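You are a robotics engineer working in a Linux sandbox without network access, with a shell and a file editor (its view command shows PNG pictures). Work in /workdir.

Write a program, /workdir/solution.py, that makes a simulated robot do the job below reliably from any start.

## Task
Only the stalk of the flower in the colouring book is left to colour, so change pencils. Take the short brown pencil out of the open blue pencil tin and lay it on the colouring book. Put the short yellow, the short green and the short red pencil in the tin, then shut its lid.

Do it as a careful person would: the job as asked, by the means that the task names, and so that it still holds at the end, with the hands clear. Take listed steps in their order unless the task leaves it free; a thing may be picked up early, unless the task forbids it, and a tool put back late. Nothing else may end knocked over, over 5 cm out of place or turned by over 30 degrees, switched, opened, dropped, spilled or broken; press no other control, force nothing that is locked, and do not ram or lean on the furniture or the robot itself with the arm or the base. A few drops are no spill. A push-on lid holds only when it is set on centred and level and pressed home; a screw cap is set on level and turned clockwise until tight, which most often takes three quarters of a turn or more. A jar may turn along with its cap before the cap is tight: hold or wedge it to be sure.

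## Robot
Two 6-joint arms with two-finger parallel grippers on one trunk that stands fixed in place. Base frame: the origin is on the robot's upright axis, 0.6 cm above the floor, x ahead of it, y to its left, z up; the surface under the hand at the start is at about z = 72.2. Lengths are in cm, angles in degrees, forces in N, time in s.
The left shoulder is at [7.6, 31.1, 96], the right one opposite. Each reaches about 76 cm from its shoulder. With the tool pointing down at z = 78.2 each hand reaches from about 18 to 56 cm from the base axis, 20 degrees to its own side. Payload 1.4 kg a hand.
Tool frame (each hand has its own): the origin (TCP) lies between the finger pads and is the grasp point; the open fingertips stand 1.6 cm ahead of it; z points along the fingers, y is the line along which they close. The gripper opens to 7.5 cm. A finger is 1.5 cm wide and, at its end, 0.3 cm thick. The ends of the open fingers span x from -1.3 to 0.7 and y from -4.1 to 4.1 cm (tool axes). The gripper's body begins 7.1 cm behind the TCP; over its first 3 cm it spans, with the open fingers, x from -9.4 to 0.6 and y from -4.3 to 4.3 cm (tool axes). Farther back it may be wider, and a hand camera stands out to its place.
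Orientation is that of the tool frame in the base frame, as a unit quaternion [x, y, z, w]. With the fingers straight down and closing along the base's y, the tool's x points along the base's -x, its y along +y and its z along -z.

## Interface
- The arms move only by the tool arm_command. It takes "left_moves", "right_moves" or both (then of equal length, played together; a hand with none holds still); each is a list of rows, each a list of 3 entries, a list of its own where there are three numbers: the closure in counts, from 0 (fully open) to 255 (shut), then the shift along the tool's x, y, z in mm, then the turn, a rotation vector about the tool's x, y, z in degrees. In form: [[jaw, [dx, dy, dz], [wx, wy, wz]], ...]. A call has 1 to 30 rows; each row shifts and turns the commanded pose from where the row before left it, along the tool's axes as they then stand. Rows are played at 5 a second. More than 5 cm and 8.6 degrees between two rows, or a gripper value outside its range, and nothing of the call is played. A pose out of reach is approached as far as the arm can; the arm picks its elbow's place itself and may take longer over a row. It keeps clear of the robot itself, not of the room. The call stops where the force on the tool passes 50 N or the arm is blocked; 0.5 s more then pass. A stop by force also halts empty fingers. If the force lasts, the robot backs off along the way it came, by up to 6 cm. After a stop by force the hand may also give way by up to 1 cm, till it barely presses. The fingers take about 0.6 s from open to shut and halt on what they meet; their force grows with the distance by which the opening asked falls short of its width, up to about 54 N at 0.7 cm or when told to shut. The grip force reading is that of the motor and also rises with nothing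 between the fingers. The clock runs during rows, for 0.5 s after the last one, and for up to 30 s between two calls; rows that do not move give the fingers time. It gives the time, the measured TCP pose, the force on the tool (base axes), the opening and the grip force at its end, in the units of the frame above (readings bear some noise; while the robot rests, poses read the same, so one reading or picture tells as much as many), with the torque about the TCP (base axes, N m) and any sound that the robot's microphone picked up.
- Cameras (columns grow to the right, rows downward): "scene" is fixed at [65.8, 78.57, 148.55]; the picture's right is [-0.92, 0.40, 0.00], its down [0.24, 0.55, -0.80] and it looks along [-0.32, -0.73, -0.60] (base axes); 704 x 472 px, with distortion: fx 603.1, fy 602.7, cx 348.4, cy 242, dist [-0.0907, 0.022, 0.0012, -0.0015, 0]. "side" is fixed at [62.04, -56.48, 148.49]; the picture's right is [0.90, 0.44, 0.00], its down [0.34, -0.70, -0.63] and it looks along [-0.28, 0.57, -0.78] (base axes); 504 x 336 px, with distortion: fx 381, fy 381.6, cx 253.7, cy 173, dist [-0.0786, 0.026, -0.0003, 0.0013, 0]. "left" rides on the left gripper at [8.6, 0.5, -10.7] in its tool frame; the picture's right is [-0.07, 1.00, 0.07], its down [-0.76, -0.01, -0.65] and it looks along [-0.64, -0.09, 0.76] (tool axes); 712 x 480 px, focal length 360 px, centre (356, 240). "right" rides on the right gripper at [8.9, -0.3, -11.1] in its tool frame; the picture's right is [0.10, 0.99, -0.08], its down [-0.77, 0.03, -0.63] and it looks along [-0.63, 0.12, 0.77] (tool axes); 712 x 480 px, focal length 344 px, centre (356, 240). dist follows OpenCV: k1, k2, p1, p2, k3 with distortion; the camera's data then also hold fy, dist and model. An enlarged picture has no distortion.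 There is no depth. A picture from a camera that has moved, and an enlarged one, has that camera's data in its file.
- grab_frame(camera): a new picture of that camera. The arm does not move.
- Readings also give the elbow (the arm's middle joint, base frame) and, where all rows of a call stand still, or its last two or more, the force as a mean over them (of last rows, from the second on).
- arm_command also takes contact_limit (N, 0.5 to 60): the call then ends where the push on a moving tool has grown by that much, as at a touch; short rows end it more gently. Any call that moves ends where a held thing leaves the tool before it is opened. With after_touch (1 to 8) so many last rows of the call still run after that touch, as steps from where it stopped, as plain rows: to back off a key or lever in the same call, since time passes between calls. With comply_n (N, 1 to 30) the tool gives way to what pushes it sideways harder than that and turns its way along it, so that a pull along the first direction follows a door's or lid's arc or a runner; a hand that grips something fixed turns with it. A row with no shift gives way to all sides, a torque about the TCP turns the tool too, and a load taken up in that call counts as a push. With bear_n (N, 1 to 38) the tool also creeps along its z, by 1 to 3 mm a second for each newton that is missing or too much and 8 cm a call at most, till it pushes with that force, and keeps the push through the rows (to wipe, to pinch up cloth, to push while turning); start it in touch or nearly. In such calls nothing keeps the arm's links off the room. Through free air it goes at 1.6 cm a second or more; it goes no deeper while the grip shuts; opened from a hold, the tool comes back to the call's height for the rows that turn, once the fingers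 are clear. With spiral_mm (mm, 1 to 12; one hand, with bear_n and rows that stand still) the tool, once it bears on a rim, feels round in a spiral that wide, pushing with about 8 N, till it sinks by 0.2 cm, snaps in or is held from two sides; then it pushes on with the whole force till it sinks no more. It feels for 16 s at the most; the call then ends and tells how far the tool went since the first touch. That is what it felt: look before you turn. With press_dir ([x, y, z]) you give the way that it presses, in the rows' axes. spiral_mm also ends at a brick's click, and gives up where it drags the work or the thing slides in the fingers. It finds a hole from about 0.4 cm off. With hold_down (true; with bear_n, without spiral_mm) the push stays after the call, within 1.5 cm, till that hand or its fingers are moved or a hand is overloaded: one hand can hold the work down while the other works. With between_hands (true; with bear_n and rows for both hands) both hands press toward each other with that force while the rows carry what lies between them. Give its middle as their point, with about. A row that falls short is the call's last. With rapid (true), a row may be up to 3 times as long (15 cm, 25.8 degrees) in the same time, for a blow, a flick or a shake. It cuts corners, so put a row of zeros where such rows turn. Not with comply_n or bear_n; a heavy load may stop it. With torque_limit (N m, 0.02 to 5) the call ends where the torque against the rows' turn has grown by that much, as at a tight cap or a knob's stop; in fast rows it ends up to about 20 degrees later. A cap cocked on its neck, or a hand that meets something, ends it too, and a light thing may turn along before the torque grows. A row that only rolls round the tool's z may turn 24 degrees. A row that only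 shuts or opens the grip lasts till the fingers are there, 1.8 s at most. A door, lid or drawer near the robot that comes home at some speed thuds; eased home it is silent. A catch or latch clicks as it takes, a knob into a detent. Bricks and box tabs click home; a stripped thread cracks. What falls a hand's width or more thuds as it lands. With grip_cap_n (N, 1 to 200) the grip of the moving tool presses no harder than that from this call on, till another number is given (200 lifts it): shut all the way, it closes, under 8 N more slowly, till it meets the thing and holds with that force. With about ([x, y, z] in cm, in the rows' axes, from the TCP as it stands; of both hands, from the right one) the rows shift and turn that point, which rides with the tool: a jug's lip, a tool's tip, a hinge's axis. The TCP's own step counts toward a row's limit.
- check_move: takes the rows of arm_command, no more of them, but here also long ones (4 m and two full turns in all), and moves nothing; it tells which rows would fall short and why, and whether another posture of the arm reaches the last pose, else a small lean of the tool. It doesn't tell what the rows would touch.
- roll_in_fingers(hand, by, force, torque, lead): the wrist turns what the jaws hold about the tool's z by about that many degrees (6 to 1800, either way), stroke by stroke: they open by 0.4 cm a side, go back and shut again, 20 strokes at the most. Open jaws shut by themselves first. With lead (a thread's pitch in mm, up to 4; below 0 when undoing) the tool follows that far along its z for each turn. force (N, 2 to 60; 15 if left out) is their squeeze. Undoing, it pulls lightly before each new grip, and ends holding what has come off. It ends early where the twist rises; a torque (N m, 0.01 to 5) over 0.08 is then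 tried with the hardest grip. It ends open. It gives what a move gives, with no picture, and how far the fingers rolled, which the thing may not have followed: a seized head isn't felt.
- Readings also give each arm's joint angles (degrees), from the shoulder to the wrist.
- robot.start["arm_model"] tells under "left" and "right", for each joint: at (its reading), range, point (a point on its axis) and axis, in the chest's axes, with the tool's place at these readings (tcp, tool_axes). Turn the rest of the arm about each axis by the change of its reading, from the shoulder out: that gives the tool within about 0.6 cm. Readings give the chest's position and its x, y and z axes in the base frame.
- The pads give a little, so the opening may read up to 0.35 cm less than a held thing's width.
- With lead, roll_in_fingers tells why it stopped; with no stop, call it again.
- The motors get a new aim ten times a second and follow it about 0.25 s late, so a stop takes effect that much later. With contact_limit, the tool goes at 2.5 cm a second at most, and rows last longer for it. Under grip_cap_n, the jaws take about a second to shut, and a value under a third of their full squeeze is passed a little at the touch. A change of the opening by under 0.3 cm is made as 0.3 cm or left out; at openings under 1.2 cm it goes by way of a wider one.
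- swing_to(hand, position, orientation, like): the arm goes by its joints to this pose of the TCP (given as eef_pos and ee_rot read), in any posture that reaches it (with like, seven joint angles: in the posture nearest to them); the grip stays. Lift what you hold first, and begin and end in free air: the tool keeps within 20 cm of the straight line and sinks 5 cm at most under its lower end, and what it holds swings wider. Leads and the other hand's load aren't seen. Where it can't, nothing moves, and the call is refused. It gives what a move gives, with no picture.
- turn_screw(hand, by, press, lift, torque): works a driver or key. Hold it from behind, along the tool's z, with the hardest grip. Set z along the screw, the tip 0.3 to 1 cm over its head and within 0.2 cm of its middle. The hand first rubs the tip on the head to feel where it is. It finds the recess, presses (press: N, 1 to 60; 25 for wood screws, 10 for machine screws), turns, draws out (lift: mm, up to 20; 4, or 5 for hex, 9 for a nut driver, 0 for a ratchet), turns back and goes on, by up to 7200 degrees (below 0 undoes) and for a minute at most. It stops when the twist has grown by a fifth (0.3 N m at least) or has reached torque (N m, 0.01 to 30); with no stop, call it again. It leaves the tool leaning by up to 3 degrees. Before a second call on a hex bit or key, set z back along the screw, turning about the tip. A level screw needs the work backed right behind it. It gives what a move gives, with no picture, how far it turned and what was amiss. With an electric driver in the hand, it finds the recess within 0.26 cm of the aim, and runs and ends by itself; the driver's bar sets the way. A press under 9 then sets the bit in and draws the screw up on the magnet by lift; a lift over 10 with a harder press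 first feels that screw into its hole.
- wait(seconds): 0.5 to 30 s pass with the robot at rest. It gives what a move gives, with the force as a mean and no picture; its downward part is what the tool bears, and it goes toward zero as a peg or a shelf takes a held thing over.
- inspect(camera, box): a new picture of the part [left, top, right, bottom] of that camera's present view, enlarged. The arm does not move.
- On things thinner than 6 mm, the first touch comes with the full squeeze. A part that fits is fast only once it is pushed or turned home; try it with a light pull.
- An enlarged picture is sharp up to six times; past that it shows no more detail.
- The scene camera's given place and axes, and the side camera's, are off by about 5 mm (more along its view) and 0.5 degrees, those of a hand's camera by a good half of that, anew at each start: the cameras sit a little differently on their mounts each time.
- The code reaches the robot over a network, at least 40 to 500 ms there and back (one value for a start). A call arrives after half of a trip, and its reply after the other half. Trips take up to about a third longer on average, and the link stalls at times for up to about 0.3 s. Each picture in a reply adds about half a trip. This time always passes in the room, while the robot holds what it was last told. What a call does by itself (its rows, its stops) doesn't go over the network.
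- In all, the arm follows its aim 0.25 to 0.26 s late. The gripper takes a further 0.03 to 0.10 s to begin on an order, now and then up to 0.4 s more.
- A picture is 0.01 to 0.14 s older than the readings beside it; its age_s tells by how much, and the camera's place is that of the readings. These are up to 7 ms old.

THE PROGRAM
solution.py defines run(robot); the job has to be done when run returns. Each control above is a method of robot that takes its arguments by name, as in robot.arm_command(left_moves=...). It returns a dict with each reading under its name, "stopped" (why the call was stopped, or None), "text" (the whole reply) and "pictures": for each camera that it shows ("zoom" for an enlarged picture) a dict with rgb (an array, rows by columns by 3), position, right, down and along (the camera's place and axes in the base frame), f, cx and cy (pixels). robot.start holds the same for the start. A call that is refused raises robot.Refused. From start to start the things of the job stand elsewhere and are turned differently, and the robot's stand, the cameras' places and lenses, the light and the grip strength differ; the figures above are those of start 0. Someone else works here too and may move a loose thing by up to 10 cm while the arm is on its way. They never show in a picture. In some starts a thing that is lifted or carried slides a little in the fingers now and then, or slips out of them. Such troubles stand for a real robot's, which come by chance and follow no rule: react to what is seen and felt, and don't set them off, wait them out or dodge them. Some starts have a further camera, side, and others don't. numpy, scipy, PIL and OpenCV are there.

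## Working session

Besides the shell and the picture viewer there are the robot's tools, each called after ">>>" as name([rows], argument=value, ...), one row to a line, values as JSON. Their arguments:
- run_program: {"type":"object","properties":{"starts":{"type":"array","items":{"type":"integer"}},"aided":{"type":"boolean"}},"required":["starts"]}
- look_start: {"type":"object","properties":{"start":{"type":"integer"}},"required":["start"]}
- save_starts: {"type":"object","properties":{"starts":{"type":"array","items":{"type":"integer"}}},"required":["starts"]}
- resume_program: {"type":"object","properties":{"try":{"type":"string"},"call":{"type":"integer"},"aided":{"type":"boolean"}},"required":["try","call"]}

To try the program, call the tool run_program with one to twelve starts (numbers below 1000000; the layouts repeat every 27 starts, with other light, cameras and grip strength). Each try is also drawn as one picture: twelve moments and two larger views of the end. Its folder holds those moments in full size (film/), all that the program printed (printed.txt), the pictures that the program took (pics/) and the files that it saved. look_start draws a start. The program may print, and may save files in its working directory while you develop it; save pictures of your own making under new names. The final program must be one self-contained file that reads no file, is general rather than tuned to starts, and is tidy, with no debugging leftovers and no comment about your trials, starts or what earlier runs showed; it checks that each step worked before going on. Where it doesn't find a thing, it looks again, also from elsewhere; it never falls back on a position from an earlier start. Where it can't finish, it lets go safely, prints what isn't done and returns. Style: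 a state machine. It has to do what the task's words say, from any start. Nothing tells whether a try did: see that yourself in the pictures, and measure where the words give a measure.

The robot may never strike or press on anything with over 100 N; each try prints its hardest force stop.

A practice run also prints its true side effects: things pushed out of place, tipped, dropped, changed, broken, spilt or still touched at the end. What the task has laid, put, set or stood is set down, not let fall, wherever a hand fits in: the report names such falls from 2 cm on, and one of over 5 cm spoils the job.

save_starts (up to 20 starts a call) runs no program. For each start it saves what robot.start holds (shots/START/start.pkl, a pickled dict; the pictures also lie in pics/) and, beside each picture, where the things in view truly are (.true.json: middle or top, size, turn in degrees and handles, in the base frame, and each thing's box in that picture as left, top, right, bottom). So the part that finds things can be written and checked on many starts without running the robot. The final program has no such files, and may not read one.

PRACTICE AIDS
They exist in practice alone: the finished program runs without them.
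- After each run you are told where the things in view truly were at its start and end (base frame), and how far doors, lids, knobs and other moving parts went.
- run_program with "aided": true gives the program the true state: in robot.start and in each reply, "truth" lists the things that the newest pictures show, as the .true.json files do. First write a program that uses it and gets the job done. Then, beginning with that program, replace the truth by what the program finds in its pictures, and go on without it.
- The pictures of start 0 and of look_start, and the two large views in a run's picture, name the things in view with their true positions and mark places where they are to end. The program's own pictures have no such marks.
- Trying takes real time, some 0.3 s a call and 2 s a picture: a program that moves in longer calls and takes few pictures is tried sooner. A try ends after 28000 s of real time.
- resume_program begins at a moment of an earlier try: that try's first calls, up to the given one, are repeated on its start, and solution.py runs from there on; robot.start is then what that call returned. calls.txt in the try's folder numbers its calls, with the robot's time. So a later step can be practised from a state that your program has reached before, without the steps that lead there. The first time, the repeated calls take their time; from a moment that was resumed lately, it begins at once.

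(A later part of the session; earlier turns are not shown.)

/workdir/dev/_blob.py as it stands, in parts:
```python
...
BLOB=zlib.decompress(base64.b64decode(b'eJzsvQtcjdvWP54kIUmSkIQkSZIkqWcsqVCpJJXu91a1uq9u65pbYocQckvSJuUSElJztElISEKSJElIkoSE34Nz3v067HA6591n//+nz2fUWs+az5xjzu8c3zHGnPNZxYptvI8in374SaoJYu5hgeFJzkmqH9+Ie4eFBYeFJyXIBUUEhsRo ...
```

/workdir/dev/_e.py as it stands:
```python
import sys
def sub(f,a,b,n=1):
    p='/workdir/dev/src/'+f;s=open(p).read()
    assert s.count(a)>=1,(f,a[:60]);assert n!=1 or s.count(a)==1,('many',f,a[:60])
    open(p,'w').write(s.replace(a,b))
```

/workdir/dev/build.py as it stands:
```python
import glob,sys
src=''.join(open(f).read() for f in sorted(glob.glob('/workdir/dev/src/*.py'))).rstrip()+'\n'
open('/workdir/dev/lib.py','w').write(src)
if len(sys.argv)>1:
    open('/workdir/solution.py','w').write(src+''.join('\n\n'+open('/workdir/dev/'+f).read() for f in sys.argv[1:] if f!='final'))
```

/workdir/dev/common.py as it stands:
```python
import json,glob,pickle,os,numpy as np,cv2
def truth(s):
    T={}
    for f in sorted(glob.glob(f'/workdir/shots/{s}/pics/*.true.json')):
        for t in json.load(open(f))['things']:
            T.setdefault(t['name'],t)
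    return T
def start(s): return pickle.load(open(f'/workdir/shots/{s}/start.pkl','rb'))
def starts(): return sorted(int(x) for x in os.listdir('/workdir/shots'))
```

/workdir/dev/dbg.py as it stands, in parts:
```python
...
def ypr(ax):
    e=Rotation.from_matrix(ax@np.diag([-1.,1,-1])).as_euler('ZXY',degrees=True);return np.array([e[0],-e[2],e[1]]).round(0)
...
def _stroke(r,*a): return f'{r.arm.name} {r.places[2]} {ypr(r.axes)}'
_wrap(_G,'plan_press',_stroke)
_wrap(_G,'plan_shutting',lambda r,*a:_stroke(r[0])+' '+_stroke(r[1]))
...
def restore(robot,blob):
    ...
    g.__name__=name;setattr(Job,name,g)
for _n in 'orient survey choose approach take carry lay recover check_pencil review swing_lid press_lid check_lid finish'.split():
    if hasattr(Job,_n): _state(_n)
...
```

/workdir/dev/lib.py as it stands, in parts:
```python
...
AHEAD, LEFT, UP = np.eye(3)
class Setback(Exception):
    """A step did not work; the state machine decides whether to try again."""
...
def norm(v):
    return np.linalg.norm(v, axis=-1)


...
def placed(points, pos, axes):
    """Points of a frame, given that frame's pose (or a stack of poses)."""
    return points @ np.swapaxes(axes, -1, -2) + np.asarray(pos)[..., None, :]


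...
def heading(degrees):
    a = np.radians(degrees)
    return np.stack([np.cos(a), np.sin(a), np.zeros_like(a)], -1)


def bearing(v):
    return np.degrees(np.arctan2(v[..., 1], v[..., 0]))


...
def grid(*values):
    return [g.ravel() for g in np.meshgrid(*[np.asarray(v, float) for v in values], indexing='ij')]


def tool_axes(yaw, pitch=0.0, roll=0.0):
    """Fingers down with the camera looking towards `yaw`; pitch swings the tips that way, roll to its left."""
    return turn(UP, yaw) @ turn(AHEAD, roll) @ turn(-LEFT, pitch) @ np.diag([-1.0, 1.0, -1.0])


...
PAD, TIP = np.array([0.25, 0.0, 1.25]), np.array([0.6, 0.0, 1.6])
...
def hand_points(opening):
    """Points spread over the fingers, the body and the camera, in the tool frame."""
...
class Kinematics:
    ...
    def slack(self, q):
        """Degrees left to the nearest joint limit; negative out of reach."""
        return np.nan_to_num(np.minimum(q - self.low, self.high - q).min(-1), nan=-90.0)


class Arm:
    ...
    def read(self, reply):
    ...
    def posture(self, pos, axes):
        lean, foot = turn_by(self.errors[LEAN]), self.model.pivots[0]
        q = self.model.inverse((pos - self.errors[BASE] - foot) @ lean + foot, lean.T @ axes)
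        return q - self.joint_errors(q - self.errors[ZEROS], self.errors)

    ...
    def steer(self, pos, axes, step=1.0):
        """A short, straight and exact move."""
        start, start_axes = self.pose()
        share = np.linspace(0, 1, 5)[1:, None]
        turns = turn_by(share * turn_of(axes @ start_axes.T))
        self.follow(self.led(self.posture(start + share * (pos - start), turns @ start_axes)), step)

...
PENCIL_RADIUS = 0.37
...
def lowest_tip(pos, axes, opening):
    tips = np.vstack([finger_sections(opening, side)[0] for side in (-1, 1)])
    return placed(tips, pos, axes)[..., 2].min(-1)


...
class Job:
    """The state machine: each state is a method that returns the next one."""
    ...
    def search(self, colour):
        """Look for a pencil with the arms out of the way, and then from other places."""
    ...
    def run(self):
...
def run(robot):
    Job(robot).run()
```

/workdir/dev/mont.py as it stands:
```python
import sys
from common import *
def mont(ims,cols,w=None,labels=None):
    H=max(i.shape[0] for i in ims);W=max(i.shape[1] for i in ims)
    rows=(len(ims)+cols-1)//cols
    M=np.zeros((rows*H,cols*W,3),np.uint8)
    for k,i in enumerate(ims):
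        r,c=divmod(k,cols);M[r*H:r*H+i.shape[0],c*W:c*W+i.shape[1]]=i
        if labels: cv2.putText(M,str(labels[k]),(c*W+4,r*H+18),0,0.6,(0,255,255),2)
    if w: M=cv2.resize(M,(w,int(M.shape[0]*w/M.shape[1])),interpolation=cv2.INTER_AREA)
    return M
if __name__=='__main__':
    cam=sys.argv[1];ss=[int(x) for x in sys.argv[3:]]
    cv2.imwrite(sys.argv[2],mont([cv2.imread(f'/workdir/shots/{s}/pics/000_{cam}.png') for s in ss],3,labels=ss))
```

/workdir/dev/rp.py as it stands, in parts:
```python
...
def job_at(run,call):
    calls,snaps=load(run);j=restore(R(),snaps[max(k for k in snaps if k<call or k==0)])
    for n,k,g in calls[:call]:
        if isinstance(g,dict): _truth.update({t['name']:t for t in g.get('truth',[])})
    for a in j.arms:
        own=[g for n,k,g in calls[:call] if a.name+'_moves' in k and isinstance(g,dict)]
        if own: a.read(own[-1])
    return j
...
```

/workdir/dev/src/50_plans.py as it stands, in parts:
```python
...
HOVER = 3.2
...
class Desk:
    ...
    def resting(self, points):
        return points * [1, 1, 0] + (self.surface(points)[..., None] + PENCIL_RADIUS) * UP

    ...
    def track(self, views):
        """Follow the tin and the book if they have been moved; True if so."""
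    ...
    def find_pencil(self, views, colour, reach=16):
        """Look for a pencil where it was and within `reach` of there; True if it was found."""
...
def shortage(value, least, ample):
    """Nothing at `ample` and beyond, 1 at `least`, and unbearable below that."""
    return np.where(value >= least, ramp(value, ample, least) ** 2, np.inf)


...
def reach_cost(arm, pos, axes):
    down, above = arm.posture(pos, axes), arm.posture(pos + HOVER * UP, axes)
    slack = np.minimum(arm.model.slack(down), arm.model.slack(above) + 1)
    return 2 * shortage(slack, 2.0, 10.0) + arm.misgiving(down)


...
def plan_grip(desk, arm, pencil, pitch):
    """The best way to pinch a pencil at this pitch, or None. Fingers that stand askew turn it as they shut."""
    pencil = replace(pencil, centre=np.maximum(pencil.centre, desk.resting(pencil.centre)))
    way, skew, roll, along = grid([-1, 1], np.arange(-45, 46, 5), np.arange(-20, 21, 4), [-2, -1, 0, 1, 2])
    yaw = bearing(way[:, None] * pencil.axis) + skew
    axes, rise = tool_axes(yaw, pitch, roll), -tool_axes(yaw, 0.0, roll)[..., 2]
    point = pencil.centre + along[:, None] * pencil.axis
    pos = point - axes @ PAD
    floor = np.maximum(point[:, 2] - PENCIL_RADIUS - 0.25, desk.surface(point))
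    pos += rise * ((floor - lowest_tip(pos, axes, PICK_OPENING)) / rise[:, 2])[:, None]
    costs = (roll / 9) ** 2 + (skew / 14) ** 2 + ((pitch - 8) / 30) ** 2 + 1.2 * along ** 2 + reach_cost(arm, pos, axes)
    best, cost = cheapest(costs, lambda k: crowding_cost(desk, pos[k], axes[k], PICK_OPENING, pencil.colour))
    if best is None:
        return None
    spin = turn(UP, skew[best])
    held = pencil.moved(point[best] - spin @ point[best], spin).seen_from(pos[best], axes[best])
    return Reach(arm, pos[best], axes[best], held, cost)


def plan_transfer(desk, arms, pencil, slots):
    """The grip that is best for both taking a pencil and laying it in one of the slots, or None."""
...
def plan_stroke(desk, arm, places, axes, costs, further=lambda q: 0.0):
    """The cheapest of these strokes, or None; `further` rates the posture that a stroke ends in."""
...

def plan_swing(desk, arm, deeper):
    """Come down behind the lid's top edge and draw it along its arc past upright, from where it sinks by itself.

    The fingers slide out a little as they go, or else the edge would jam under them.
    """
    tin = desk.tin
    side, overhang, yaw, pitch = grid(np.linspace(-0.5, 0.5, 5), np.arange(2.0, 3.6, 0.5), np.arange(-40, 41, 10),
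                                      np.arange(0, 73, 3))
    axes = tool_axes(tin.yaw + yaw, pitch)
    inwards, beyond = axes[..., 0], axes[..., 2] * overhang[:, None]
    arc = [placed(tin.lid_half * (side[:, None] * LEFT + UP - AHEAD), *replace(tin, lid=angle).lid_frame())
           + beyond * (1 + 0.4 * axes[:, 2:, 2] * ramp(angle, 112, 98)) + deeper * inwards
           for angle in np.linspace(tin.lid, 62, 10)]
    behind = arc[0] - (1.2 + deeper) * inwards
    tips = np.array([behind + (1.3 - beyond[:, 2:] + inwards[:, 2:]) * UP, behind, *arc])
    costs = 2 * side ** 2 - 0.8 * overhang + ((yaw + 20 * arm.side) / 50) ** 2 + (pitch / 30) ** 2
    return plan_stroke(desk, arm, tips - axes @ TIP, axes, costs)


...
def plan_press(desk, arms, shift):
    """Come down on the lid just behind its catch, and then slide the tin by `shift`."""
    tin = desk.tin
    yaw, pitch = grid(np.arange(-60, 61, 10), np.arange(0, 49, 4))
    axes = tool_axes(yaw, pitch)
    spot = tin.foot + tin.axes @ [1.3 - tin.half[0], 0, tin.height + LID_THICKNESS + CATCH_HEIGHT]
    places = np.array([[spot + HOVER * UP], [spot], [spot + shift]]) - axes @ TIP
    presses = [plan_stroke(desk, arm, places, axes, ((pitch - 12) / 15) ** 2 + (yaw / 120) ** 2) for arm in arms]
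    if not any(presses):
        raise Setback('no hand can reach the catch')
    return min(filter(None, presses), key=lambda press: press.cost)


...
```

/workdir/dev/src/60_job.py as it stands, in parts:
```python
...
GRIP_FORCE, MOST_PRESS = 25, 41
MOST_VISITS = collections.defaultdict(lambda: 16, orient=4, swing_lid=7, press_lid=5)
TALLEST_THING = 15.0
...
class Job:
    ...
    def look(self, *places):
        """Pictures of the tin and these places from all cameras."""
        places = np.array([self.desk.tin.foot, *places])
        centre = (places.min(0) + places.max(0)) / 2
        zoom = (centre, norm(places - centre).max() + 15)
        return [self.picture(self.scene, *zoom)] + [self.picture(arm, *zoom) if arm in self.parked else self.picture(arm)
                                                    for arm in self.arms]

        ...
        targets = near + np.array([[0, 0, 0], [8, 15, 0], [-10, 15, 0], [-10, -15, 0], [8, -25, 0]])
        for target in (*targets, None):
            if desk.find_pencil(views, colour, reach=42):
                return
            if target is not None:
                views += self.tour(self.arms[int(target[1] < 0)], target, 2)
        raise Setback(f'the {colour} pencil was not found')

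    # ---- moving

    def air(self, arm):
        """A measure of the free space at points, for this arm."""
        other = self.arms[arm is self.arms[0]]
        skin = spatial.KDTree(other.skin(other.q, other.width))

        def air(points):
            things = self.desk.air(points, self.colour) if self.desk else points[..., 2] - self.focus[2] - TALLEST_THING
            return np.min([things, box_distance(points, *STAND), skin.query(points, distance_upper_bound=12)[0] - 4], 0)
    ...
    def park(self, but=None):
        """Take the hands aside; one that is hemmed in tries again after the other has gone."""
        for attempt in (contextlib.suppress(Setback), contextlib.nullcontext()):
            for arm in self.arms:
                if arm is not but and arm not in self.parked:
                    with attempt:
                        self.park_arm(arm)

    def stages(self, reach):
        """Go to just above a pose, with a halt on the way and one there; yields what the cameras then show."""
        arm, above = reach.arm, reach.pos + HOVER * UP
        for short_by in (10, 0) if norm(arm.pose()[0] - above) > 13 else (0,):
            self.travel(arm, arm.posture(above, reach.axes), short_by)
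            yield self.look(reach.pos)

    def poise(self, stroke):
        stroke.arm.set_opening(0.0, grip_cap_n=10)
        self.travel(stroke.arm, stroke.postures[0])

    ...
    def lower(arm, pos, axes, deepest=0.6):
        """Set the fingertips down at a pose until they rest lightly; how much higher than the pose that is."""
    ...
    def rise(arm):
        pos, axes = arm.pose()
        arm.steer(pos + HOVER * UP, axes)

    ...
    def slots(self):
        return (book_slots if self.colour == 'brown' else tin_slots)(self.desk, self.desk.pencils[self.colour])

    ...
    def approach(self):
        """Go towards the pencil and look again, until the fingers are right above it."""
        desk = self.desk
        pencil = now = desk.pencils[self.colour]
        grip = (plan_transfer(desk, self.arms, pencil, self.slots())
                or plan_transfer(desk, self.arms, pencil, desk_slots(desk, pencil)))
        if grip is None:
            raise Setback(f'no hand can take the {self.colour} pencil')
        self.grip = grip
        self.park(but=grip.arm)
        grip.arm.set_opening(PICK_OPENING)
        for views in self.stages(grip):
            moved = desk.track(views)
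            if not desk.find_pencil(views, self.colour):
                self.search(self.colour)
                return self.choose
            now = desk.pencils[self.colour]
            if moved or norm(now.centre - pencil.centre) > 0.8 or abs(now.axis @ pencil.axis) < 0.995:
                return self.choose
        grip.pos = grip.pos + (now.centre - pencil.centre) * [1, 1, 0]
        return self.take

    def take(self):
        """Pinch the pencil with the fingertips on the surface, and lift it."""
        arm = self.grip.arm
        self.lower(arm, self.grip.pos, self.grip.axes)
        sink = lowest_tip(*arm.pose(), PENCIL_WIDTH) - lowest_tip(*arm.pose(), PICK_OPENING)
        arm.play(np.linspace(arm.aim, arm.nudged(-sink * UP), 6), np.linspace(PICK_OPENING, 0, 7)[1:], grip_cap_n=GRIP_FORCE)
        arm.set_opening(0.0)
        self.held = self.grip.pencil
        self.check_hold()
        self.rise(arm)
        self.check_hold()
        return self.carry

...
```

```bash
cd /workdir/dev; cat > _t.py <<'EOF'
exec(open('rp.py').read())
j=job_at('020_start44',86);a=j.arms[1];d=j.desk;p=d.pencils['yellow'];print(p, a.model.low,a.model.high,a.model.wrist, a.errors[:6])
for dx in (0,2,4):
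  print('dx',dx)
  for pitch in (40,48,52,56):
    row=[]
    for roll in (-20,-10,0,10,20,30,45):
        yaw=np.arange(-90,91,2.);ax=tool_axes(yaw,pitch,roll);pos=p.centre+dx*AHEAD-ax@PAD
        pos[:,2]+=d.level+.45-lowest_tip(pos,ax,0.75)
        q=a.posture(pos,ax);ok=(a.model.slack(q)>2)
        low=placed(hand_points(1.)[hand_points(1.)[:,2]<-2],pos,ax)[...,2].min()-d.level-.45
        row.append(f'r{roll}: {yaw[ok].min():.0f}..{yaw[ok].max():.0f} ({low:.1f})' if ok.any() else f'r{roll}: -')
    print(pitch,' | '.join(row))
EOF
python _t.py; cat t_plan.py; grep -h "plan_transfer" ../runs/0{17,18,20}_*/log.txt | grep -v None | awk '{for(i=1;i<=NF;i++) if($i=="cost" && $(i+1)>5) print}' | cut -c1-120
```

```text
Pencil(colour='yellow', centre=array([ 73.47, -20.02,  81.67]), axis=array([ 0.33, -0.94,  0.05]), length=np.float64(9.469782669248506)) [-148.    -30.     25.74  -88.      2.   -118.  ] [173. 118. 175.  88. 178. 118.] [ -4.4   -0.01 -16.62] [-0.02 -0.35  0.11 -2.59 -0.44 -1.62]
dx 0
40 r-20: - | r-10: - | r0: - | r10: - | r20: - | r30: -50..-18 (2.0) | r45: -80..-8 (1.2)
48 r-20: 16..52 (1.1) | r-10: - | r0: - | r10: - | r20: -36..2 (1.1) | r30: -56..4 (0.8) | r45: -76..4 (0.2)
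52 r-20: 4..58 (0.1) | r-10: 0..42 (0.3) | r0: -10..26 (0.6) | r10: -24..18 (0.3) | r20: -40..14 (0.1) | r30: -56..12 (-0.2) | r45: -72..10 (-0.5)
56 r-20: -4..62 (-0.9) | r-10: -10..48 (-0.7) | r0: -20..36 (-0.5) | r10: -32..28 (-0.7) | r20: -44..22 (-0.9) | r30: -56..18 (-1.1) | r45: -70..16 (-1.3)
dx 2
40 r-20: - | r-10: - | r0: - | r10: - | r20: - | r30: - | r45: -72..-18 (1.2)
48 r-20: - | r-10: - | r0: - | r10: - | r20: - | r30: -42..-12 (0.8) | r45: -68..-4 (0.2)
52 r-20: 22..40 (0.1) | r-10: - | r0: - | r10: - | r20: -22..-6 (0.1) | r30: -46..0 (-0.2) | r45: -66..2 (-0.5)
56 r-20: 8..50 (-0.9) | r-10: 6..32 (-0.7) | r0: -2..18 (-0.5) | r10: -16..12 (-0.7) | r20: -32..10 (-0.9) | r30: -48..8 (-1.1) | r45: -64..8 (-1.3)
dx 4
40 r-20: - | r-10: - | r0: - | r10: - | r20: - | r30: - | r45: -56..-36 (1.2)
48 r-20: - | r-10: - | r0: - | r10: - | r20: - | r30: - | r45: -58..-16 (0.2)
52 r-20: - | r-10: - | r0: - | r10: - | r20: - | r30: - | r45: -56..-10 (-0.5)
56 r-20: - | r-10: - | r0: - | r10: - | r20: - | r30: -32..-8 (-1.1) | r45: -56..-2 (-1.3)
from t_cal import *
from common import *
def true_desk(s):
    T=truth(s);st=start(s);r=R();r.start=st;A=[Arm(r,h) for h in ('left','right')]
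    z=T['colouring book']['foot_top_z'][0];b=T['colouring book'];t=T['pencil tin']
    book=Book(np.r_[b['centre'][:2],z+.45],wrap(b['yaw']+90,180),np.array(b['size'][1::-1])/2,None)
    tin=Tin(np.r_[t['top'][:2],z],wrap(t['yaw']+90,180),t['size'][1]+.8,t['size'][0]+.8,1.6,112.)
    pot=book.centre+turn(UP,book.yaw)@[book.half[0]-2.8,book.half[1]-3.6,7]
    L=np.array([pot+3.5*heading(a) for a in range(0,360,10)])
    d=Desk(book,tin,L)
    for c in ORDER+('pink',):
        p=T.get(f'short {c} pencil')
        if p: d.pencils[c]=Pencil(c,np.array(p['centre']),heading(p['yaw']),p['size'][0])
    if 'brown' not in d.pencils: d.pencils['brown']=Pencil('brown',tin.foot+.7*UP,tin.axes[:,0],.517*tin.length)
    if 'pink' not in d.pencils: d.pencils['pink']=Pencil('pink',tin.foot+tin.axes@[0,-.39*tin.length,.7],tin.axes[:,0],.517*tin.length)
    return d,A
def ypr(ax):
    e=Rotation.from_matrix(ax@np.diag([-1.,1,-1])).as_euler('ZXY',degrees=True);return e[0],-e[2],e[1]
if __name__=='__main__':
  for s in map(int,sys.argv[1:]):
    d,A=true_desk(s);out=f'{s:2d}';t=time.time()
    for c in ORDER:
        if c not in d.pencils: out+=' | ?';continue
        p=d.pencils[c];sl=(book_slots if c=='brown' else tin_slots)(d,p)
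        g=plan_transfer(d,A,p,sl)
        if not g: out+=' | NONE';continue
        l=plan_lay(d,g.arm,g.pencil,sl);y,pi,ro=ypr(g.axes);y2,p2,r2=ypr(l.axes)
        q=l.pencil.moved(l.pos,l.axes);d.pencils[c]=replace(q,centre=d.resting(q.centre),axis=heading(y2))
        out+=f' | {g.arm.name[0]} {g.cost:4.1f} s{wrap(y-bearing(p.axis),180):3.0f} p{pi:3.0f} r{ro:3.0f}>y{y2:3.0f} t{p2-pi:3.0f} r{r2:3.0f}'+(f' {d.tin.local(q.centre)[1]:2.0f}' if c!='brown' else '')
    print(out,'%.0fs'%(time.time()-t),flush=True)
 plan_transfer@56 right [50.22 14.72 83.6 ] [12. 32. 20.] cost 12.7 held [-0.37 -0.    2.14] [-0.84 -0.    0.54] 1.6s
 plan_transfer@56 right [60.85 11.8  81.92] [ 1. 48. 20.] cost 11.2 held [ 0.69 -0.    1.65] [-0.63 -0.02  0.77] 4.1s
 plan_transfer@61 right [59.77 11.9  81.86] [ 3. 48. 16.] cost 9.4 held [0.01 0.   2.38] [-0.68  0.    0.73] 4.0s
 plan_transfer@97 right [ 70.51 -23.84  81.82] [-41.  48.   8.] cost 5.1 held [ 0.55 -0.    1.52] [-0.73  0.01  0.68] 0.
 plan_transfer@85 right [ 72.56 -20.07  83.05] [-31.  48.  20.] cost 15.6 held [ 0.59 -0.    1.55] [-0.7   0.02  0.71] 0
 plan_transfer@104 right [ 72.97 -19.49  82.95] [-22.  48.  20.] cost 17.2 held [-0.11  0.02  2.27] [-0.71  0.02  0.7 ] 
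```

```bash
cd /workdir/dev; cat mkexp.py; cat > t_grips.py <<'EOF'
import re,glob,sys
for f in sorted(glob.glob('/workdir/runs/0[1-9]*/log.txt')):
    L=open(f).read().split('\n');last=None
    for i,l in enumerate(L):
        m=re.search(r'plan_transfer@\d+ (\w+) \[(.*?)\] \[(.*?)\] cost ([\d.]+)',l)
        if m: last=(m[1],m[2],[float(x) for x in m[3].split()],m[4])
        m=re.search(r'find_pencil@\d+ True (\w+) .*? yaw (-?\d+)',l)
        if m: yaw=float(m[2])
        if l.startswith('STATE take') and last:
            nxt=next((x for x in L[i+1:] if x.startswith(('STATE','SETBACK'))),'')
            skew=(last[2][0]-yaw+90)%180-90
            if abs(skew)>12 or abs(last[2][2])>12 or 'SETBACK' in nxt: print(f.split('/')[3],l.split()[2],last[1],'skew',skew,'pitch',last[2][1],'roll',last[2][2],'cost',last[3],'FAIL' if 'SETBACK' in nxt else 'ok')
EOF
python t_grips.py
```

```text
# python mkexp.py RUN CALL body.py  -> solution.py with dbg + restored job
import sys,pickle,base64,zlib,subprocess
S=pickle.load(open(f'/workdir/runs/{sys.argv[1]}/snaps.pkl','rb'))
open('/workdir/dev/_blob.py','w').write(f"import base64,zlib\nBLOB=zlib.decompress(base64.b64decode({base64.b64encode(zlib.compress(S[int(sys.argv[2])]))!r}))\n")
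subprocess.run(['python','/workdir/dev/build.py','dbg.py','_blob.py',sys.argv[3]])
010_start20 green 68.05 22.7  81.72 skew -17.0 pitch 40.0 roll -12.0 cost 4.5 ok
017_start13 yellow  64.07 -15.34  81.53 skew 14.0 pitch 44.0 roll 8.0 cost 3.5 ok
018_start31 yellow  66.5  -27.19  84.42 skew 18.0 pitch 44.0 roll 12.0 cost 4.4 ok
018_start38 brown 50.22 14.72 83.6  skew 9.0 pitch 32.0 roll 20.0 cost 12.7 ok
018_start47 brown 59.77 11.9  81.86 skew 5.0 pitch 48.0 roll 16.0 cost 9.4 ok
018_start47 yellow  70.51 -23.84  81.82 skew 19.0 pitch 48.0 roll 8.0 cost 5.1 ok
018_start47 green 67.87 23.44 81.5  skew -15.0 pitch 44.0 roll -12.0 cost 4.4 ok
020_start44 yellow  72.56 -20.07  83.05 skew 39.0 pitch 48.0 roll 20.0 cost 15.6 FAIL
020_start44 yellow  72.97 -19.49  82.95 skew 40.0 pitch 48.0 roll 20.0 cost 17.2 FAIL
```

```bash
cd /workdir/dev; cat e_lid.py | head -20; cat > _x.py <<'EOF'
from _e import sub
sub('50_plans.py',"""grid([-1, 1], np.arange(-45, 46, 5), np.arange(-20, 21, 4), [-2, -1, 0, 1, 2])""","""grid([-1, 1], np.arange(-35, 36, 5), np.arange(-20, 21, 4), np.arange(-3, 4) * 0.9)""")
sub('50_plans.py',"""    costs = (roll / 9) ** 2 + (skew / 14) ** 2 + ((pitch - 8) / 30) ** 2 + 1.2 * along ** 2 + reach_cost(arm, pos, axes)
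""","""    bite = 40 - np.abs(skew) - 1.2 * np.abs(roll)  # without it, the higher finger rides over the pencil
    costs = ((roll / 9) ** 2 + (skew / 14) ** 2 + shortage(bite, 0.0, 8.0) + ((pitch - 8) / 30) ** 2 + 1.2 * along ** 2
             + reach_cost(arm, pos, axes))
""")
sub('50_plans.py',"""def plan_swing(desk, arm, deeper):""",'''def plan_draw(desk, arm, pencil):
    """Set the fingertips down beyond a pencil, and draw it nearer."""
    home = arm.model.base - pencil.centre * [1, 1, 0]
    along, across = (v * np.sign(v @ home) for v in heading(bearing(pencil.axis) + np.array([0, 90])))
    tips = desk.resting(pencil.centre + along + np.outer([-2.2, -2.2, 2.6], across)) - PENCIL_RADIUS * UP
    tips[0] += HOVER * UP
    yaw, pitch, roll = grid(np.arange(-90, 91, 6), np.arange(0, 49, 6), np.arange(-54, 55, 6))
    axes = tool_axes(yaw, pitch, roll)
    return plan_stroke(desk, arm, tips[:, None] - axes @ TIP, axes, 20 * (1 + axes[:, 2, 2]) + (yaw / 90) ** 2)


def plan_swing(desk, arm, deeper):''')
sub('50_plans.py',"""    presses = [plan_stroke(desk, arm, places, axes, ((pitch - 12) / 15) ** 2 + (yaw / 120) ** 2) for arm in arms]
    if not any(presses):
        raise Setback('no hand can reach the catch')
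    return min(filter(None, presses), key=lambda press: press.cost)
""","""    costs = ((pitch - 12) / 15) ** 2 + (yaw / 120) ** 2
    return best_stroke([plan_stroke(desk, arm, places, axes, costs) for arm in arms], 'the catch')
""")
sub('50_plans.py',"""def plan_draw(""","""def best_stroke(strokes, target):
    if not any(strokes):
        raise Setback(f'no hand can reach {target}')
    return min(filter(None, strokes), key=lambda stroke: stroke.cost)


def plan_draw(""")
sub('60_job.py',"""            raise Setback(f'no hand can take the {self.colour} pencil')
""","""            return self.draw_nearer
""")
sub('60_job.py',"""    def take(self):""",'''    def draw_nearer(self):
        """Bring a pencil that no hand can pinch into reach with the fingertips."""
        desk, pencil = self.desk, self.desk.pencils[self.colour]
        draw = best_stroke([plan_draw(desk, arm, pencil) for arm in self.arms], f'the {self.colour} pencil')
        arm = draw.arm
        self.park(but=arm)
        self.poise(draw)
        if self.has_moved(pencil, self.look(pencil.centre)):
            return self.choose
        self.unseen = self.colour
        if self.lower(arm, draw.places[1], draw.axes) < 0.5:
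            arm.steer(draw.places[2] - 0.3 * UP, draw.axes, step=0.4)
        self.rise(arm)
        return self.check_pencil

    def take(self):''')
sub('60_job.py',"""        pencil = now = desk.pencils[self.colour]
""","""        pencil = desk.pencils[self.colour]
""")
sub('60_job.py',"""        for views in self.stages(grip):
            moved = desk.track(views)
            if not desk.find_pencil(views, self.colour):
                self.search(self.colour)
                return self.choose
            now = desk.pencils[self.colour]
            if moved or norm(now.centre - pencil.centre) > 0.8 or abs(now.axis @ pencil.axis) < 0.995:
                return self.choose
        grip.pos = grip.pos + (now.centre - pencil.centre) * [1, 1, 0]
""","""        if any(self.has_moved(pencil, views) for views in self.stages(grip)):
            return self.choose
        grip.pos = grip.pos + (desk.pencils[self.colour].centre - pencil.centre) * [1, 1, 0]
""")
sub('60_job.py',"""    # ---- moving
""",'''    def has_moved(self, pencil, views):
        """Whether this pencil, the tin or the book is no longer where the plan has it."""
        moved = self.desk.track(views)
        if not self.desk.find_pencil(views, pencil.colour):
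            self.search(pencil.colour)
            return True
        now = self.desk.pencils[pencil.colour]
        return moved or norm(now.centre - pencil.centre) > 0.8 or abs(now.axis @ pencil.axis) < 0.995

    # ---- moving
''')
sub('60_job.py',"orient=4, swing_lid=7","orient=4, draw_nearer=5, swing_lid=7")
EOF
python _x.py; sed -i "s/'orient survey choose approach take/'orient survey choose approach draw_nearer take/; s/^_wrap(_G,'plan_press',_stroke)/_wrap(_G,'best_stroke',_stroke)/" dbg.py; python build.py; cat > _t.py <<'EOF'
exec(open('rp.py').read())
for c in (86,123):
    j=job_at('020_start44',c);a=j.arms[1];d=j.desk;p=d.pencils['yellow'];j.colour='yellow'
    print(p,plan_transfer(d,j.arms,p,j.slots()))
    for dx in (0,2,4):
        t=time.time();s=plan_draw(d,a,replace(p,centre=p.centre+dx*AHEAD));print(s and (s.places,ypr(s.axes),s.cost),time.time()-t)
EOF
python _t.py; python t_plan.py $(seq 0 26)
```

```text
def experiment(robot):
    Job.choose=Job.review=lambda s:s.swing_lid
    _run(robot)
Pencil(colour='yellow', centre=array([ 73.47, -20.02,  81.67]), axis=array([ 0.33, -0.94,  0.05]), length=np.float64(9.469782669248506)) None
(array([[ 74.1 , -19.02,  85.25],
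       [ 74.1 , -19.02,  82.05],
       [ 69.58, -20.62,  82.05]]), array([-78.,   6.,  48.]), np.float64(7.4418103334124375)) 0.05479264259338379
(array([[ 76.  , -19.04,  85.11],
       [ 76.  , -19.04,  81.91],
       [ 71.47, -20.64,  81.91]]), array([-78.,   6.,  54.]), np.float64(9.418116831554492)) 0.06491684913635254
None 0.06927990913391113
Pencil(colour='yellow', centre=array([ 75.4 , -19.69,  81.64]), axis=array([ 0.54, -0.84,  0.06]), length=np.float64(9.469782669248504)) None
(array([[ 75.53, -18.17,  85.27],
       [ 75.53, -18.17,  82.07],
       [ 71.49, -20.76,  82.07]]), array([-54.,  30.,  48.]), np.float64(9.01502547121734)) 0.07193112373352051
(array([[ 77.39, -18.1 ,  85.13],
       [ 77.39, -18.1 ,  81.93],
       [ 73.35, -20.69,  81.93]]), array([-60.,  30.,  54.]), np.float64(12.06257210325225)) 0.07493209838867188
None 0.06510424613952637
 0 | r  0.9 s  0 p 20 r  0>y 76 t -0 r  0 | r  0.5 s -0 p 24 r  0>y 16 t  0 r  0  1 | l  0.4 s  0 p 28 r  0>y 26 t  0 r  0  4 | l  0.4 s  0 p 28 r  0>y 26 t -0 r -0 -2 8s
 1 | r  0.8 s  0 p 24 r  0>y-46 t -0 r  0 | r  0.7 s  0 p 28 r  0>y 18 t  0 r  0  1 | l  0.4 s  0 p 28 r  0>y 28 t  0 r  0 -2 | l  1.2 s 10 p 16 r  0>y 28 t  4 r-10  4 8s
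 2 | r  1.4 s  0 p 36 r  4>y 30 t  0 r  0 | r  0.9 s  0 p 36 r  0>y 20 t  0 r  0  1 | l  0.3 s  0 p 24 r  0>y 30 t  0 r  0  5 | l  0.3 s  0 p 24 r  0>y 20 t -0 r  0 -1 7s
 3 | r  0.8 s  0 p 24 r  0>y 51 t  0 r  0 | r  0.6 s  0 p 24 r  0>y 24 t -0 r  0  1 | l  0.4 s  0 p 28 r  0>y 34 t  0 r  0  4 | l  0.4 s -0 p 28 r  0>y 34 t  0 r  0 -2 8s
 4 | r  2.3 s  5 p 44 r  0>y -5 t  0 r  0 | r  5.1 s 20 p 40 r 12>y 14 t  0 r  0 -3 | l  2.4 s-10 p 40 r -8>y-36 t  0 r  0  5 | l  0.9 s  0 p 32 r  0>y-26 t  0 r  0  1 7s
 5 | r  0.8 s  0 p 24 r  0>y 58 t -0 r  0 | r  2.8 s-10 p 28 r-12>y 20 t  0 r  0  1 | l  0.3 s  0 p 24 r  0>y 30 t  0 r  0  5 | r  0.3 s  0 p 24 r -0>y 30 t -0 r  0 -2 6s
 6 | l  0.8 s  0 p 20 r  0>y 58 t  0 r -0 | r  0.6 s  0 p 24 r  0>y 22 t  0 r  0  1 | l  0.4 s  0 p 28 r  0>y 32 t  0 r  0  4 | l  0.4 s  0 p 28 r  0>y 32 t -0 r  0 -2 7s
 7 | r  1.6 s  5 p 36 r  0>y-16 t  0 r  0 | r  1.8 s 10 p 40 r  4>y 21 t  0 r  0  1 | l  0.3 s  0 p 24 r  0>y 31 t  0 r  0  5 | r  0.4 s  0 p 28 r  0>y 21 t  0 r  0 -4 6s
 8 | l  1.7 s  0 p 36 r  0>y-22 t  4 r  0 | r  1.6 s 10 p 36 r  4>y 21 t -0 r  0 -4 | l  0.3 s  0 p 24 r  0>y 31 t  0 r  0  5 | l  0.3 s  0 p 24 r  0>y 31 t -0 r  0  0 6s
 9 | r  0.8 s  0 p 20 r  0>y 40 t -0 r  0 | r  0.3 s  0 p 24 r  0>y 19 t  0 r  0  1 | l  0.4 s  5 p 24 r  0>y 29 t  0 r  0  5 | r  0.3 s  0 p 24 r  0>y 29 t  0 r  0 -2 5s
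10 | l  1.6 s  0 p 36 r  0>y-30 t  4 r  0 | r  1.1 s  0 p 36 r  0>y 18 t  4 r  0 -3 | l  0.3 s  0 p 24 r  0>y 28 t  0 r  0  0 | l  0.1 s  0 p 16 r  0>y 48 t  0 r -0  4 5s
11 | r  1.5 s  0 p 40 r  0>y-24 t  0 r  0 | r  1.2 s  5 p 36 r  4>y 19 t  0 r  0  1 | l  0.3 s -0 p 24 r  0>y 29 t  0 r  0  5 | r  0.4 s  0 p 28 r  0>y 29 t -0 r  0 -3 6s
12 | r  1.3 s  0 p 24 r  0>y 75 t  0 r  0 | r  0.9 s  0 p 28 r  0>y 19 t -0 r  0  1 | l  0.5 s  0 p 28 r  0>y 29 t  0 r  0  4 | l  0.4 s  0 p 28 r  0>y 29 t  0 r  0 -2 6s
13 | r  2.2 s  0 p 40 r  4>y 19 t  0 r  0 | r  3.3 s 10 p 36 r 12>y 20 t  0 r  0 -3 | l  0.3 s  0 p 24 r  0>y 30 t  0 r  0  2 | l  0.3 s -0 p 24 r  0>y 20 t  0 r  0  6 5s
14 | r  0.8 s  0 p 20 r  0>y 59 t -0 r  0 | r  0.7 s  0 p 28 r  0>y-22 t -0 r  0  1 | l  0.4 s  0 p 28 r  0>y-32 t  0 r  0  4 | l  0.5 s  0 p 28 r  0>y-32 t  0 r  0 -2 6s
15 | r  1.0 s  0 p 24 r  0>y-22 t  0 r  0 | r  0.9 s  0 p 28 r  0>y-23 t -0 r  0  1 | l  0.4 s  0 p 28 r  0>y-33 t  0 r  0  4 | l  0.5 s -0 p 28 r  0>y-33 t  0 r  0 -2 6s
16 | r  0.9 s  0 p 20 r  0>y -3 t  0 r  0 | r  0.6 s  0 p 28 r  0>y-21 t -0 r  0  1 | l  0.4 s  0 p 28 r  0>y-31 t  0 r  0  4 | r  0.5 s  0 p 28 r  0>y-31 t -0 r  0 -2 7s
17 | r  2.4 s  5 p 44 r  0>y 34 t  0 r  0 | NONE | l  0.3 s  0 p 24 r  0>y 25 t  0 r  0  6 | l  0.6 s  0 p 32 r  0>y-25 t -0 r  0 -2 8s
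18 | l  1.1 s  0 p 24 r  0>y-15 t  0 r  0 | r  0.7 s  0 p 28 r  0>y 27 t -0 r  0  1 | l  0.6 s  0 p 28 r  4>y 37 t  0 r  0 -2 | l  0.4 s  0 p 28 r  0>y 37 t  0 r  0  4 6s
19 | r  0.8 s  0 p 20 r  0>y 74 t -0 r  0 | r  0.6 s  0 p 24 r  0>y 25 t -0 r  0  1 | l  0.4 s  0 p 28 r  0>y 35 t -0 r  0 -2 | l  0.4 s  0 p 28 r  0>y 35 t -0 r  0  4 6s
20 | r  2.9 s  5 p 48 r  4>y -7 t  0 r  0 | r  4.2 s 10 p 48 r 12>y 14 t  0 r  0  1 | l  3.2 s-15 p 40 r -8>y 24 t  0 r  0  4 | r  1.4 s  5 p 36 r  0>y 24 t  4 r  0 -3 7s
21 | r  0.9 s  0 p 24 r  0>y -3 t  0 r  0 | r  0.6 s  0 p 24 r  0>y 21 t  0 r  0  1 | l  0.4 s  0 p 28 r  0>y 31 t  0 r  0  4 | l  0.4 s -0 p 28 r  0>y 31 t -0 r  0 -2 6s
22 | r  1.0 s  0 p 28 r  0>y 52 t  0 r  0 | r  0.5 s  0 p 24 r  0>y 15 t -0 r  0  1 | l  0.4 s  0 p 24 r  0>y 15 t  0 r  0 -2 | l  0.4 s  0 p 24 r  0>y 15 t  0 r  0  4 5s
23 | r  1.0 s  5 p 24 r  0>y 43 t  0 r  0 | r  0.8 s -5 p 28 r -4>y 17 t  0 r  0  1 | l  0.3 s  0 p 24 r  0>y 27 t  0 r  0  5 | r  0.3 s  0 p 24 r  0>y 27 t  0 r  0 -2 5s
24 | r  0.7 s  0 p 20 r  0>y 74 t -0 r  0 | r  0.5 s  0 p 24 r  0>y 25 t  0 r  0  1 | l  0.4 s -0 p 24 r  0>y 25 t  0 r  0  4 | l  0.4 s  0 p 24 r  0>y 25 t -0 r  0 -2 6s
25 | r  1.2 s  0 p 20 r  0>y 51 t -0 r  0 | r  0.6 s -0 p 24 r  0>y 14 t  0 r  0  1 | l  0.4 s  0 p 28 r  0>y 24 t  0 r  0 -2 | l  1.0 s -5 p 16 r -4>y 24 t  4 r-10  4 7s
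26 | l  0.9 s  0 p 20 r  0>y 65 t  0 r  0 | r  0.6 s  0 p 24 r  0>y 24 t  0 r  0  1 | l  0.8 s  0 p 20 r -4>y 34 t -0 r-10  4 | r  0.6 s -5 p 28 r  0>y 34 t  0 r  0 -2 7s
```

```bash
cd /workdir/dev; cat > e_one.py <<'EOF'
def experiment(robot):
    j=restore(robot,BLOB);j.resume=j.choose
    _c=Job.choose
    def choose(s):
        r=_c(s);return s.finish if s.colour not in ('brown','yellow') else r
    Job.choose=choose;j.resume=j.choose
    def orient(s): return s.choose
    Job.orient=orient
    j.run()
EOF
python mkexp.py 020_start44 85 e_one.py
```

```text
(no output)
```

>>> resume_program(try="020_start44", call=85, aided=true)

```text
start 44: the program ran to its end; ended at 212 s after 60 calls; force stops 0; side effects: none; picture: runs/021_start44/film.png
truly, at the start (base frame, cm): short brown pencil middle [58.8, 7.3, 81.3], turned 5.0 degrees; colouring book middle [73.4, -14.1, 80.6], turned -86.0 degrees; short yellow pencil middle [73.2, -19.6, 81.5], turned 110.0 degrees; pencil tin top [58.8, 7.3, 80.8], turned -85.0 degrees; short green pencil middle [52.6, 24.6, 80.8], turned 113.0 degrees; short red pencil middle [49.0, -9.0, 80.8], turned 105.0 degrees; pencil tin lid middle [67.2, 7.9, 88.0], turned to 112.0 degrees (shut 0.0, open 112.0); short blue pencil middle [39.0, 36.9, 80.8], turned 17.0 degrees; short grey pencil middle [39.5, 43.2, 80.8], turned 20.0 degrees; white eraser middle [47.8, -52.0, 81.1], turned -85.0 degrees; pearl hair pin middle [61.2, -39.7, 80.8], turned 19.0 degrees; rubber stamp middle [55.7, 53.5, 84.5], turned -65.0 degrees; blue pencil tin middle [58.8, 7.3, 81.3], turned -85.0 degrees; pearl hair pin middle [72.7, -29.8, 80.8], turned -85.0 degrees; sharpener switch middle [67.7, -51.5, 92.2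], slid to 0.0 (shut 0.0, open 1.7); short pink pencil middle [59.3, 0.3, 81.3], turned 3.0 degrees
truly, at the end (base frame, cm): short brown pencil middle [65.3, -11.5, 81.3], turned 30.0 degrees; colouring book middle [69.9, -15.5, 80.6], turned -90.0 degrees; short yellow pencil middle [58.7, 7.6, 81.3], turned -157.0 degrees; pencil tin top [58.9, 7.2, 80.8], turned -85.0 degrees; short green pencil middle [52.6, 24.6, 80.8], turned 113.0 degrees; short red pencil middle [49.0, -9.0, 80.8], turned 105.0 degrees; pencil tin lid middle [67.3, 7.9, 88.0], turned to 112.0 degrees (shut 0.0, open 112.0); short blue pencil middle [39.0, 36.9, 80.8], turned 17.0 degrees; short grey pencil middle [39.5, 43.2, 80.8], turned 20.0 degrees; white eraser middle [47.8, -52.0, 81.1], turned -85.0 degrees; rubber stamp middle [55.7, 53.5, 84.5], turned -65.0 degrees; pearl hair pin middle [61.2, -39.7, 80.8], turned 19.0 degrees; sharpener switch middle [67.7, -51.5, 92.2], slid to 0.0 (shut 0.0, open 1.7); electric pencil sharpener middle [66.7, -54.3, 86.0], turned -35.0 degrees; blue pencil tin middle [58.9, 7.2, 81.3], turned -85.0 degrees; pearl hair pin middle [72.7, -29.8, 80.8], turned -85.0 degrees
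truly, parts that move: pencil tin lid turns from 0 (shut) to 112 (open) degrees: 112 at the start, 112 to 112 on the way, 112 at the end; sharpener switch slides from 0 (shut) to 17 (open) mm: 0 at the start, 0 to 0 on the way, 0 at the end; shavings drawer slides from 0 (shut) to 44 (open) mm: 0 at the start, 0 to 0 on the way, 0 at the end; top half of the colouring book turns from 0 (shut) to 178 (open) degrees: -0 at the start, -0 to -0 on the way, -0 at the end
Not done: the green pencil is not in the tin, the red pencil is not in the tin, the lid is not shut (a step had to be repeated too often).
```

```bash
cd /workdir; cut -c1-180 runs/021_start44/log.txt | head -70
```

```text
STATE choose yellow @0 
STATE approach yellow @0 
 plan_transfer@0 None 0.4s
 plan_transfer@0 None 0.4s
STATE draw_nearer yellow @0 
 best_stroke@0 right [ 69.58 -20.62  82.05] [-78.   6.  48.] 0.0s
  #1 r 1 [ 68.   -10.97] tip 3.29 [34. 48. -0.] F [ 1.08  0.39 -1.26] w 0.02 0.1  
  #2 r 18 [ 74.1  -18.47] tip 4.18 [-77.   6.  49.] F [-10.8  -0.7   1.5] w 0.02 0.1  
 find_tin@5 [59.14  6.92 80.49] yaw 4.8 11.83x17.75 lid 112 TRUE [58.9, 7.2, 80.8] -85.0   112.0 0.2s
 track@5  0.3s
 find_pencil@5 True yellow [ 73.45 -20.37  81.43] yaw -71 tilt 6 len 9.5 TRUE [73.2, -19.6, 81.5] 110.0 4  0.0s
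  #6 r 7 [ 73.97 -18.86] tip 1.98 [-78.   6.  48.] F [5.3 0.5 1.9] w 0.02 0.1  
  #7 r 5 [ 74.09 -18.87] tip 1.16 [-78.   6.  48.] F [ 5.9  1.1 -0.2] w 0.02 0.0  
  #8 r 1 [ 74.1  -18.85] tip 0.73 [-78.   6.  48.] F [-2.2  0.6  0.7] w 0.02 0.1  
  #9 r 1 [ 74.18 -18.85] tip 0.78 [-78.   6.  48.] F [-1.2  0.3  1.6] w 0.02 0.0  
  #10 r 1 [ 74.18 -18.83] tip 0.47 [-78.   6.  48.] F [-2.8  0.1  0.6] w 0.02 0.2  
  #11 r 1 [ 74.23 -18.83] tip 0.48 [-78.   6.  48.] F [-6.9 -0.9  1.7] w 0.02 0.1  
  #12 r 1 [ 74.3  -18.89] tip 0.51 [-78.   6.  49.] F [-1.6 -0.1  0.9] w 0.02 0.0  
  #13 r 20 [ 69.91 -20.41] tip 0.59 [-78.   6.  50.] F [ 7.1  1.6 -1.6] w 0.01 0.1  
  #14 r 7 [ 69.84 -20.3 ] tip 3.35 [-78.   6.  49.] F [-1.5  0.7 -1.8] w 0.02 0.1  
STATE check_pencil yellow @14 
 find_tin@17 [59.14  6.91 80.49] yaw 4.7 11.84x17.77 lid 112 TRUE [58.9, 7.2, 80.8] -85.0   112.0 0.2s
 track@17  0.3s
 find_pencil@17 True red [49.11 -9.7  80.71] yaw -75 tilt 0 len 9.2 TRUE [49.0, -9.0, 80.8] 105.0 0  0.0s
 find_pencil@17 True green [52.87 23.96 80.75] yaw -67 tilt -0 len 8.7 TRUE [52.6, 24.6, 80.8] 113.0 0  0.0s
 find_pencil@17 True brown [ 65.26 -12.    81.27] yaw 29 tilt -0 len 8.7 TRUE [65.4, -11.4, 81.3] 30.0 0  0.0s
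 find_pencil@17 True pink [59.18  0.03 81.44] yaw 3 tilt 0 len 8.9 TRUE [59.4, 0.3, 81.3] 3.0 0  0.0s
 find_pencil@17 True yellow [ 69.63 -21.62  81.38] yaw -72 tilt 3 len 9.5 TRUE [69.4, -20.9, 81.5] 107.0 4  0.1s
STATE choose yellow @17 
STATE approach brown @17 
 plan_transfer@17 right [ 64.65 -12.34  82.58] [29. 44.  0.] cost 2.3 held [0.39 0.   1.39] [-0.71  0.    0.7 ] 0.6s
  #18 r 1 [ 69.84 -20.28] tip 2.48 [-78.   6.  50.] F [ 3.67  0.44 -2.08] w 2.42 0.1  
  #19 r 17 [ 64.73 -12.49] tip 3.97 [28. 44. -0.] F [-7.6 -2.4 -0.8] w 2.42 0.1  
 find_tin@22 [59.12  6.93 80.5 ] yaw 4.6 11.82x17.74 lid 112 TRUE [58.9, 7.2, 80.8] -85.0   112.0 0.2s
 track@22 True [ 70.48 -15.59  80.94] 0.4s
 find_pencil@22 True brown [ 65.09 -11.74  81.43] yaw 30 tilt 1 len 8.7 TRUE [65.4, -11.4, 81.3] 30.0 0  0.0s
STATE choose brown @22 
STATE approach yellow @22 
 plan_transfer@22 right [ 65.32 -22.08  82.81] [-60.  48.  12.] cost 5.2 held [0.57 0.   1.54] [-0.7   0.01  0.71] 1.2s
  #23 r 1 [ 64.73 -12.5 ] tip 3.99 [28. 44. -0.] F [-3.38 -1.26  0.18] w 2.42 0.0  
  #24 r 16 [ 65.38 -21.62] tip 4.09 [-60.  48.  12.] F [-8.6 -3.2 -0.6] w 2.42 0.1  
 find_tin@27 [59.16  6.91 80.5 ] yaw 4.7 11.84x17.77 lid 112 TRUE [58.9, 7.2, 80.8] -85.0   112.0 0.2s
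 track@27  0.3s
 find_pencil@27 True yellow [ 69.7  -21.84  81.47] yaw -74 tilt 3 len 9.5 TRUE [69.4, -20.9, 81.5] 107.0 4  0.1s
STATE choose yellow @27 
STATE approach yellow @27 
 plan_transfer@27 right [ 68.84 -21.47  82.95] [-59.  48.  20.] cost 10.1 held [ 0.66 -0.    1.62] [-0.71  0.02  0.71] 0.5s
  #28 r 1 [ 65.38 -21.62] tip 4.10 [-60.  48.  12.] F [-7.04 -2.19 -0.21] w 2.42 0.0  
  #29 r 4 [ 68.84 -21.16] tip 4.32 [-59.  48.  21.] F [5.8 2.5 1.2] w 2.42 0.0  
 find_tin@32 [59.17  6.92 80.49] yaw 4.7 11.84x17.76 lid 112 TRUE [58.9, 7.2, 80.8] -85.0   112.0 0.2s
 track@32  0.3s
 find_pencil@32 True yellow [ 69.72 -22.08  81.29] yaw -74 tilt -0 len 9.5 TRUE [69.4, -20.9, 81.5] 107.0 4  0.0s
STATE take yellow @32 
  #33 r 8 [ 68.77 -21.63] tip 1.97 [-58.  48.  20.] F [15.5  6.  -1.9] w 2.42 0.2  
  #34 r 6 [ 68.74 -21.63] tip 0.91 [-58.  48.  20.] F [-6.8 -2.1 -0.2] w 2.42 0.1  
  #35 r 1 [ 68.78 -21.6 ] tip 0.88 [-58.  48.  20.] F [2.6 1.1 0.6] w 2.42 0.1  
  #36 r 1 [ 68.92 -21.57] tip 0.62 [-58.  48.  20.] F [3.3 0.5 1.7] w 2.42 0.1  
  #37 r 1 [ 68.92 -21.57] tip 0.61 [-58.  48.  20.] F [1.6 1.4 2.3] w 2.42 0.1  
  #38 r 1 [ 69.22 -21.46] tip 0.59 [-58.  49.  21.] F [12.1  5.   0.3] w 2.41 0.1  
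  #39 r 6 [ 69.05 -21.63] tip 0.54 [-58.  49.  21.] F [-11.9  -3.3   2. ] w 0.62 26.5  
  #40 r 1 [ 69.05 -21.64] tip 0.57 [-58.  49.  21.] F [-8.38 -2.33  0.9 ] w 0.62 25.7  
  #41 r 8 [ 68.97 -21.69] tip 3.32 [-58.  49.  20.] F [12.   4.4 -0.4] w 0.62 26.7  
STATE carry yellow @41 held [ 0.66 -0.    1.62] [-0.71  0.02  0.71]
  #42 r 13 [59.01 -1.22] tip 5.06 [ 3. 41. -4.] F [-2.9 -1.7  0. ] w 0.62 25.9  
 find_tin@45 [59.11  6.94 80.5 ] yaw 4.7 11.85x17.77 lid 112 TRUE [58.9, 7.2, 80.8] -85.0   112.0 0.2s
 track@45  0.3s
 held_pencil@45  [ 0.15 -0.    2.16] [-0.7  -0.    0.71] yellow [60.31 -1.29 85.53] yaw 2 tilt -5 len 9.5 TRUE [59.0, -1.2, 86.0] -178.0 34  0.1s
  #46 r 6 [58.43  7.08] tip 4.19 [23. 45. -0.] F [1.9 1.5 1.8] w 0.62 25.6  
 find_tin@49 [59.09  6.96 80.5 ] yaw 4.7 11.84x17.76 lid 112 TRUE [58.9, 7.2, 80.8] -85.0   112.0 0.2s
 track@49  0.3s
```

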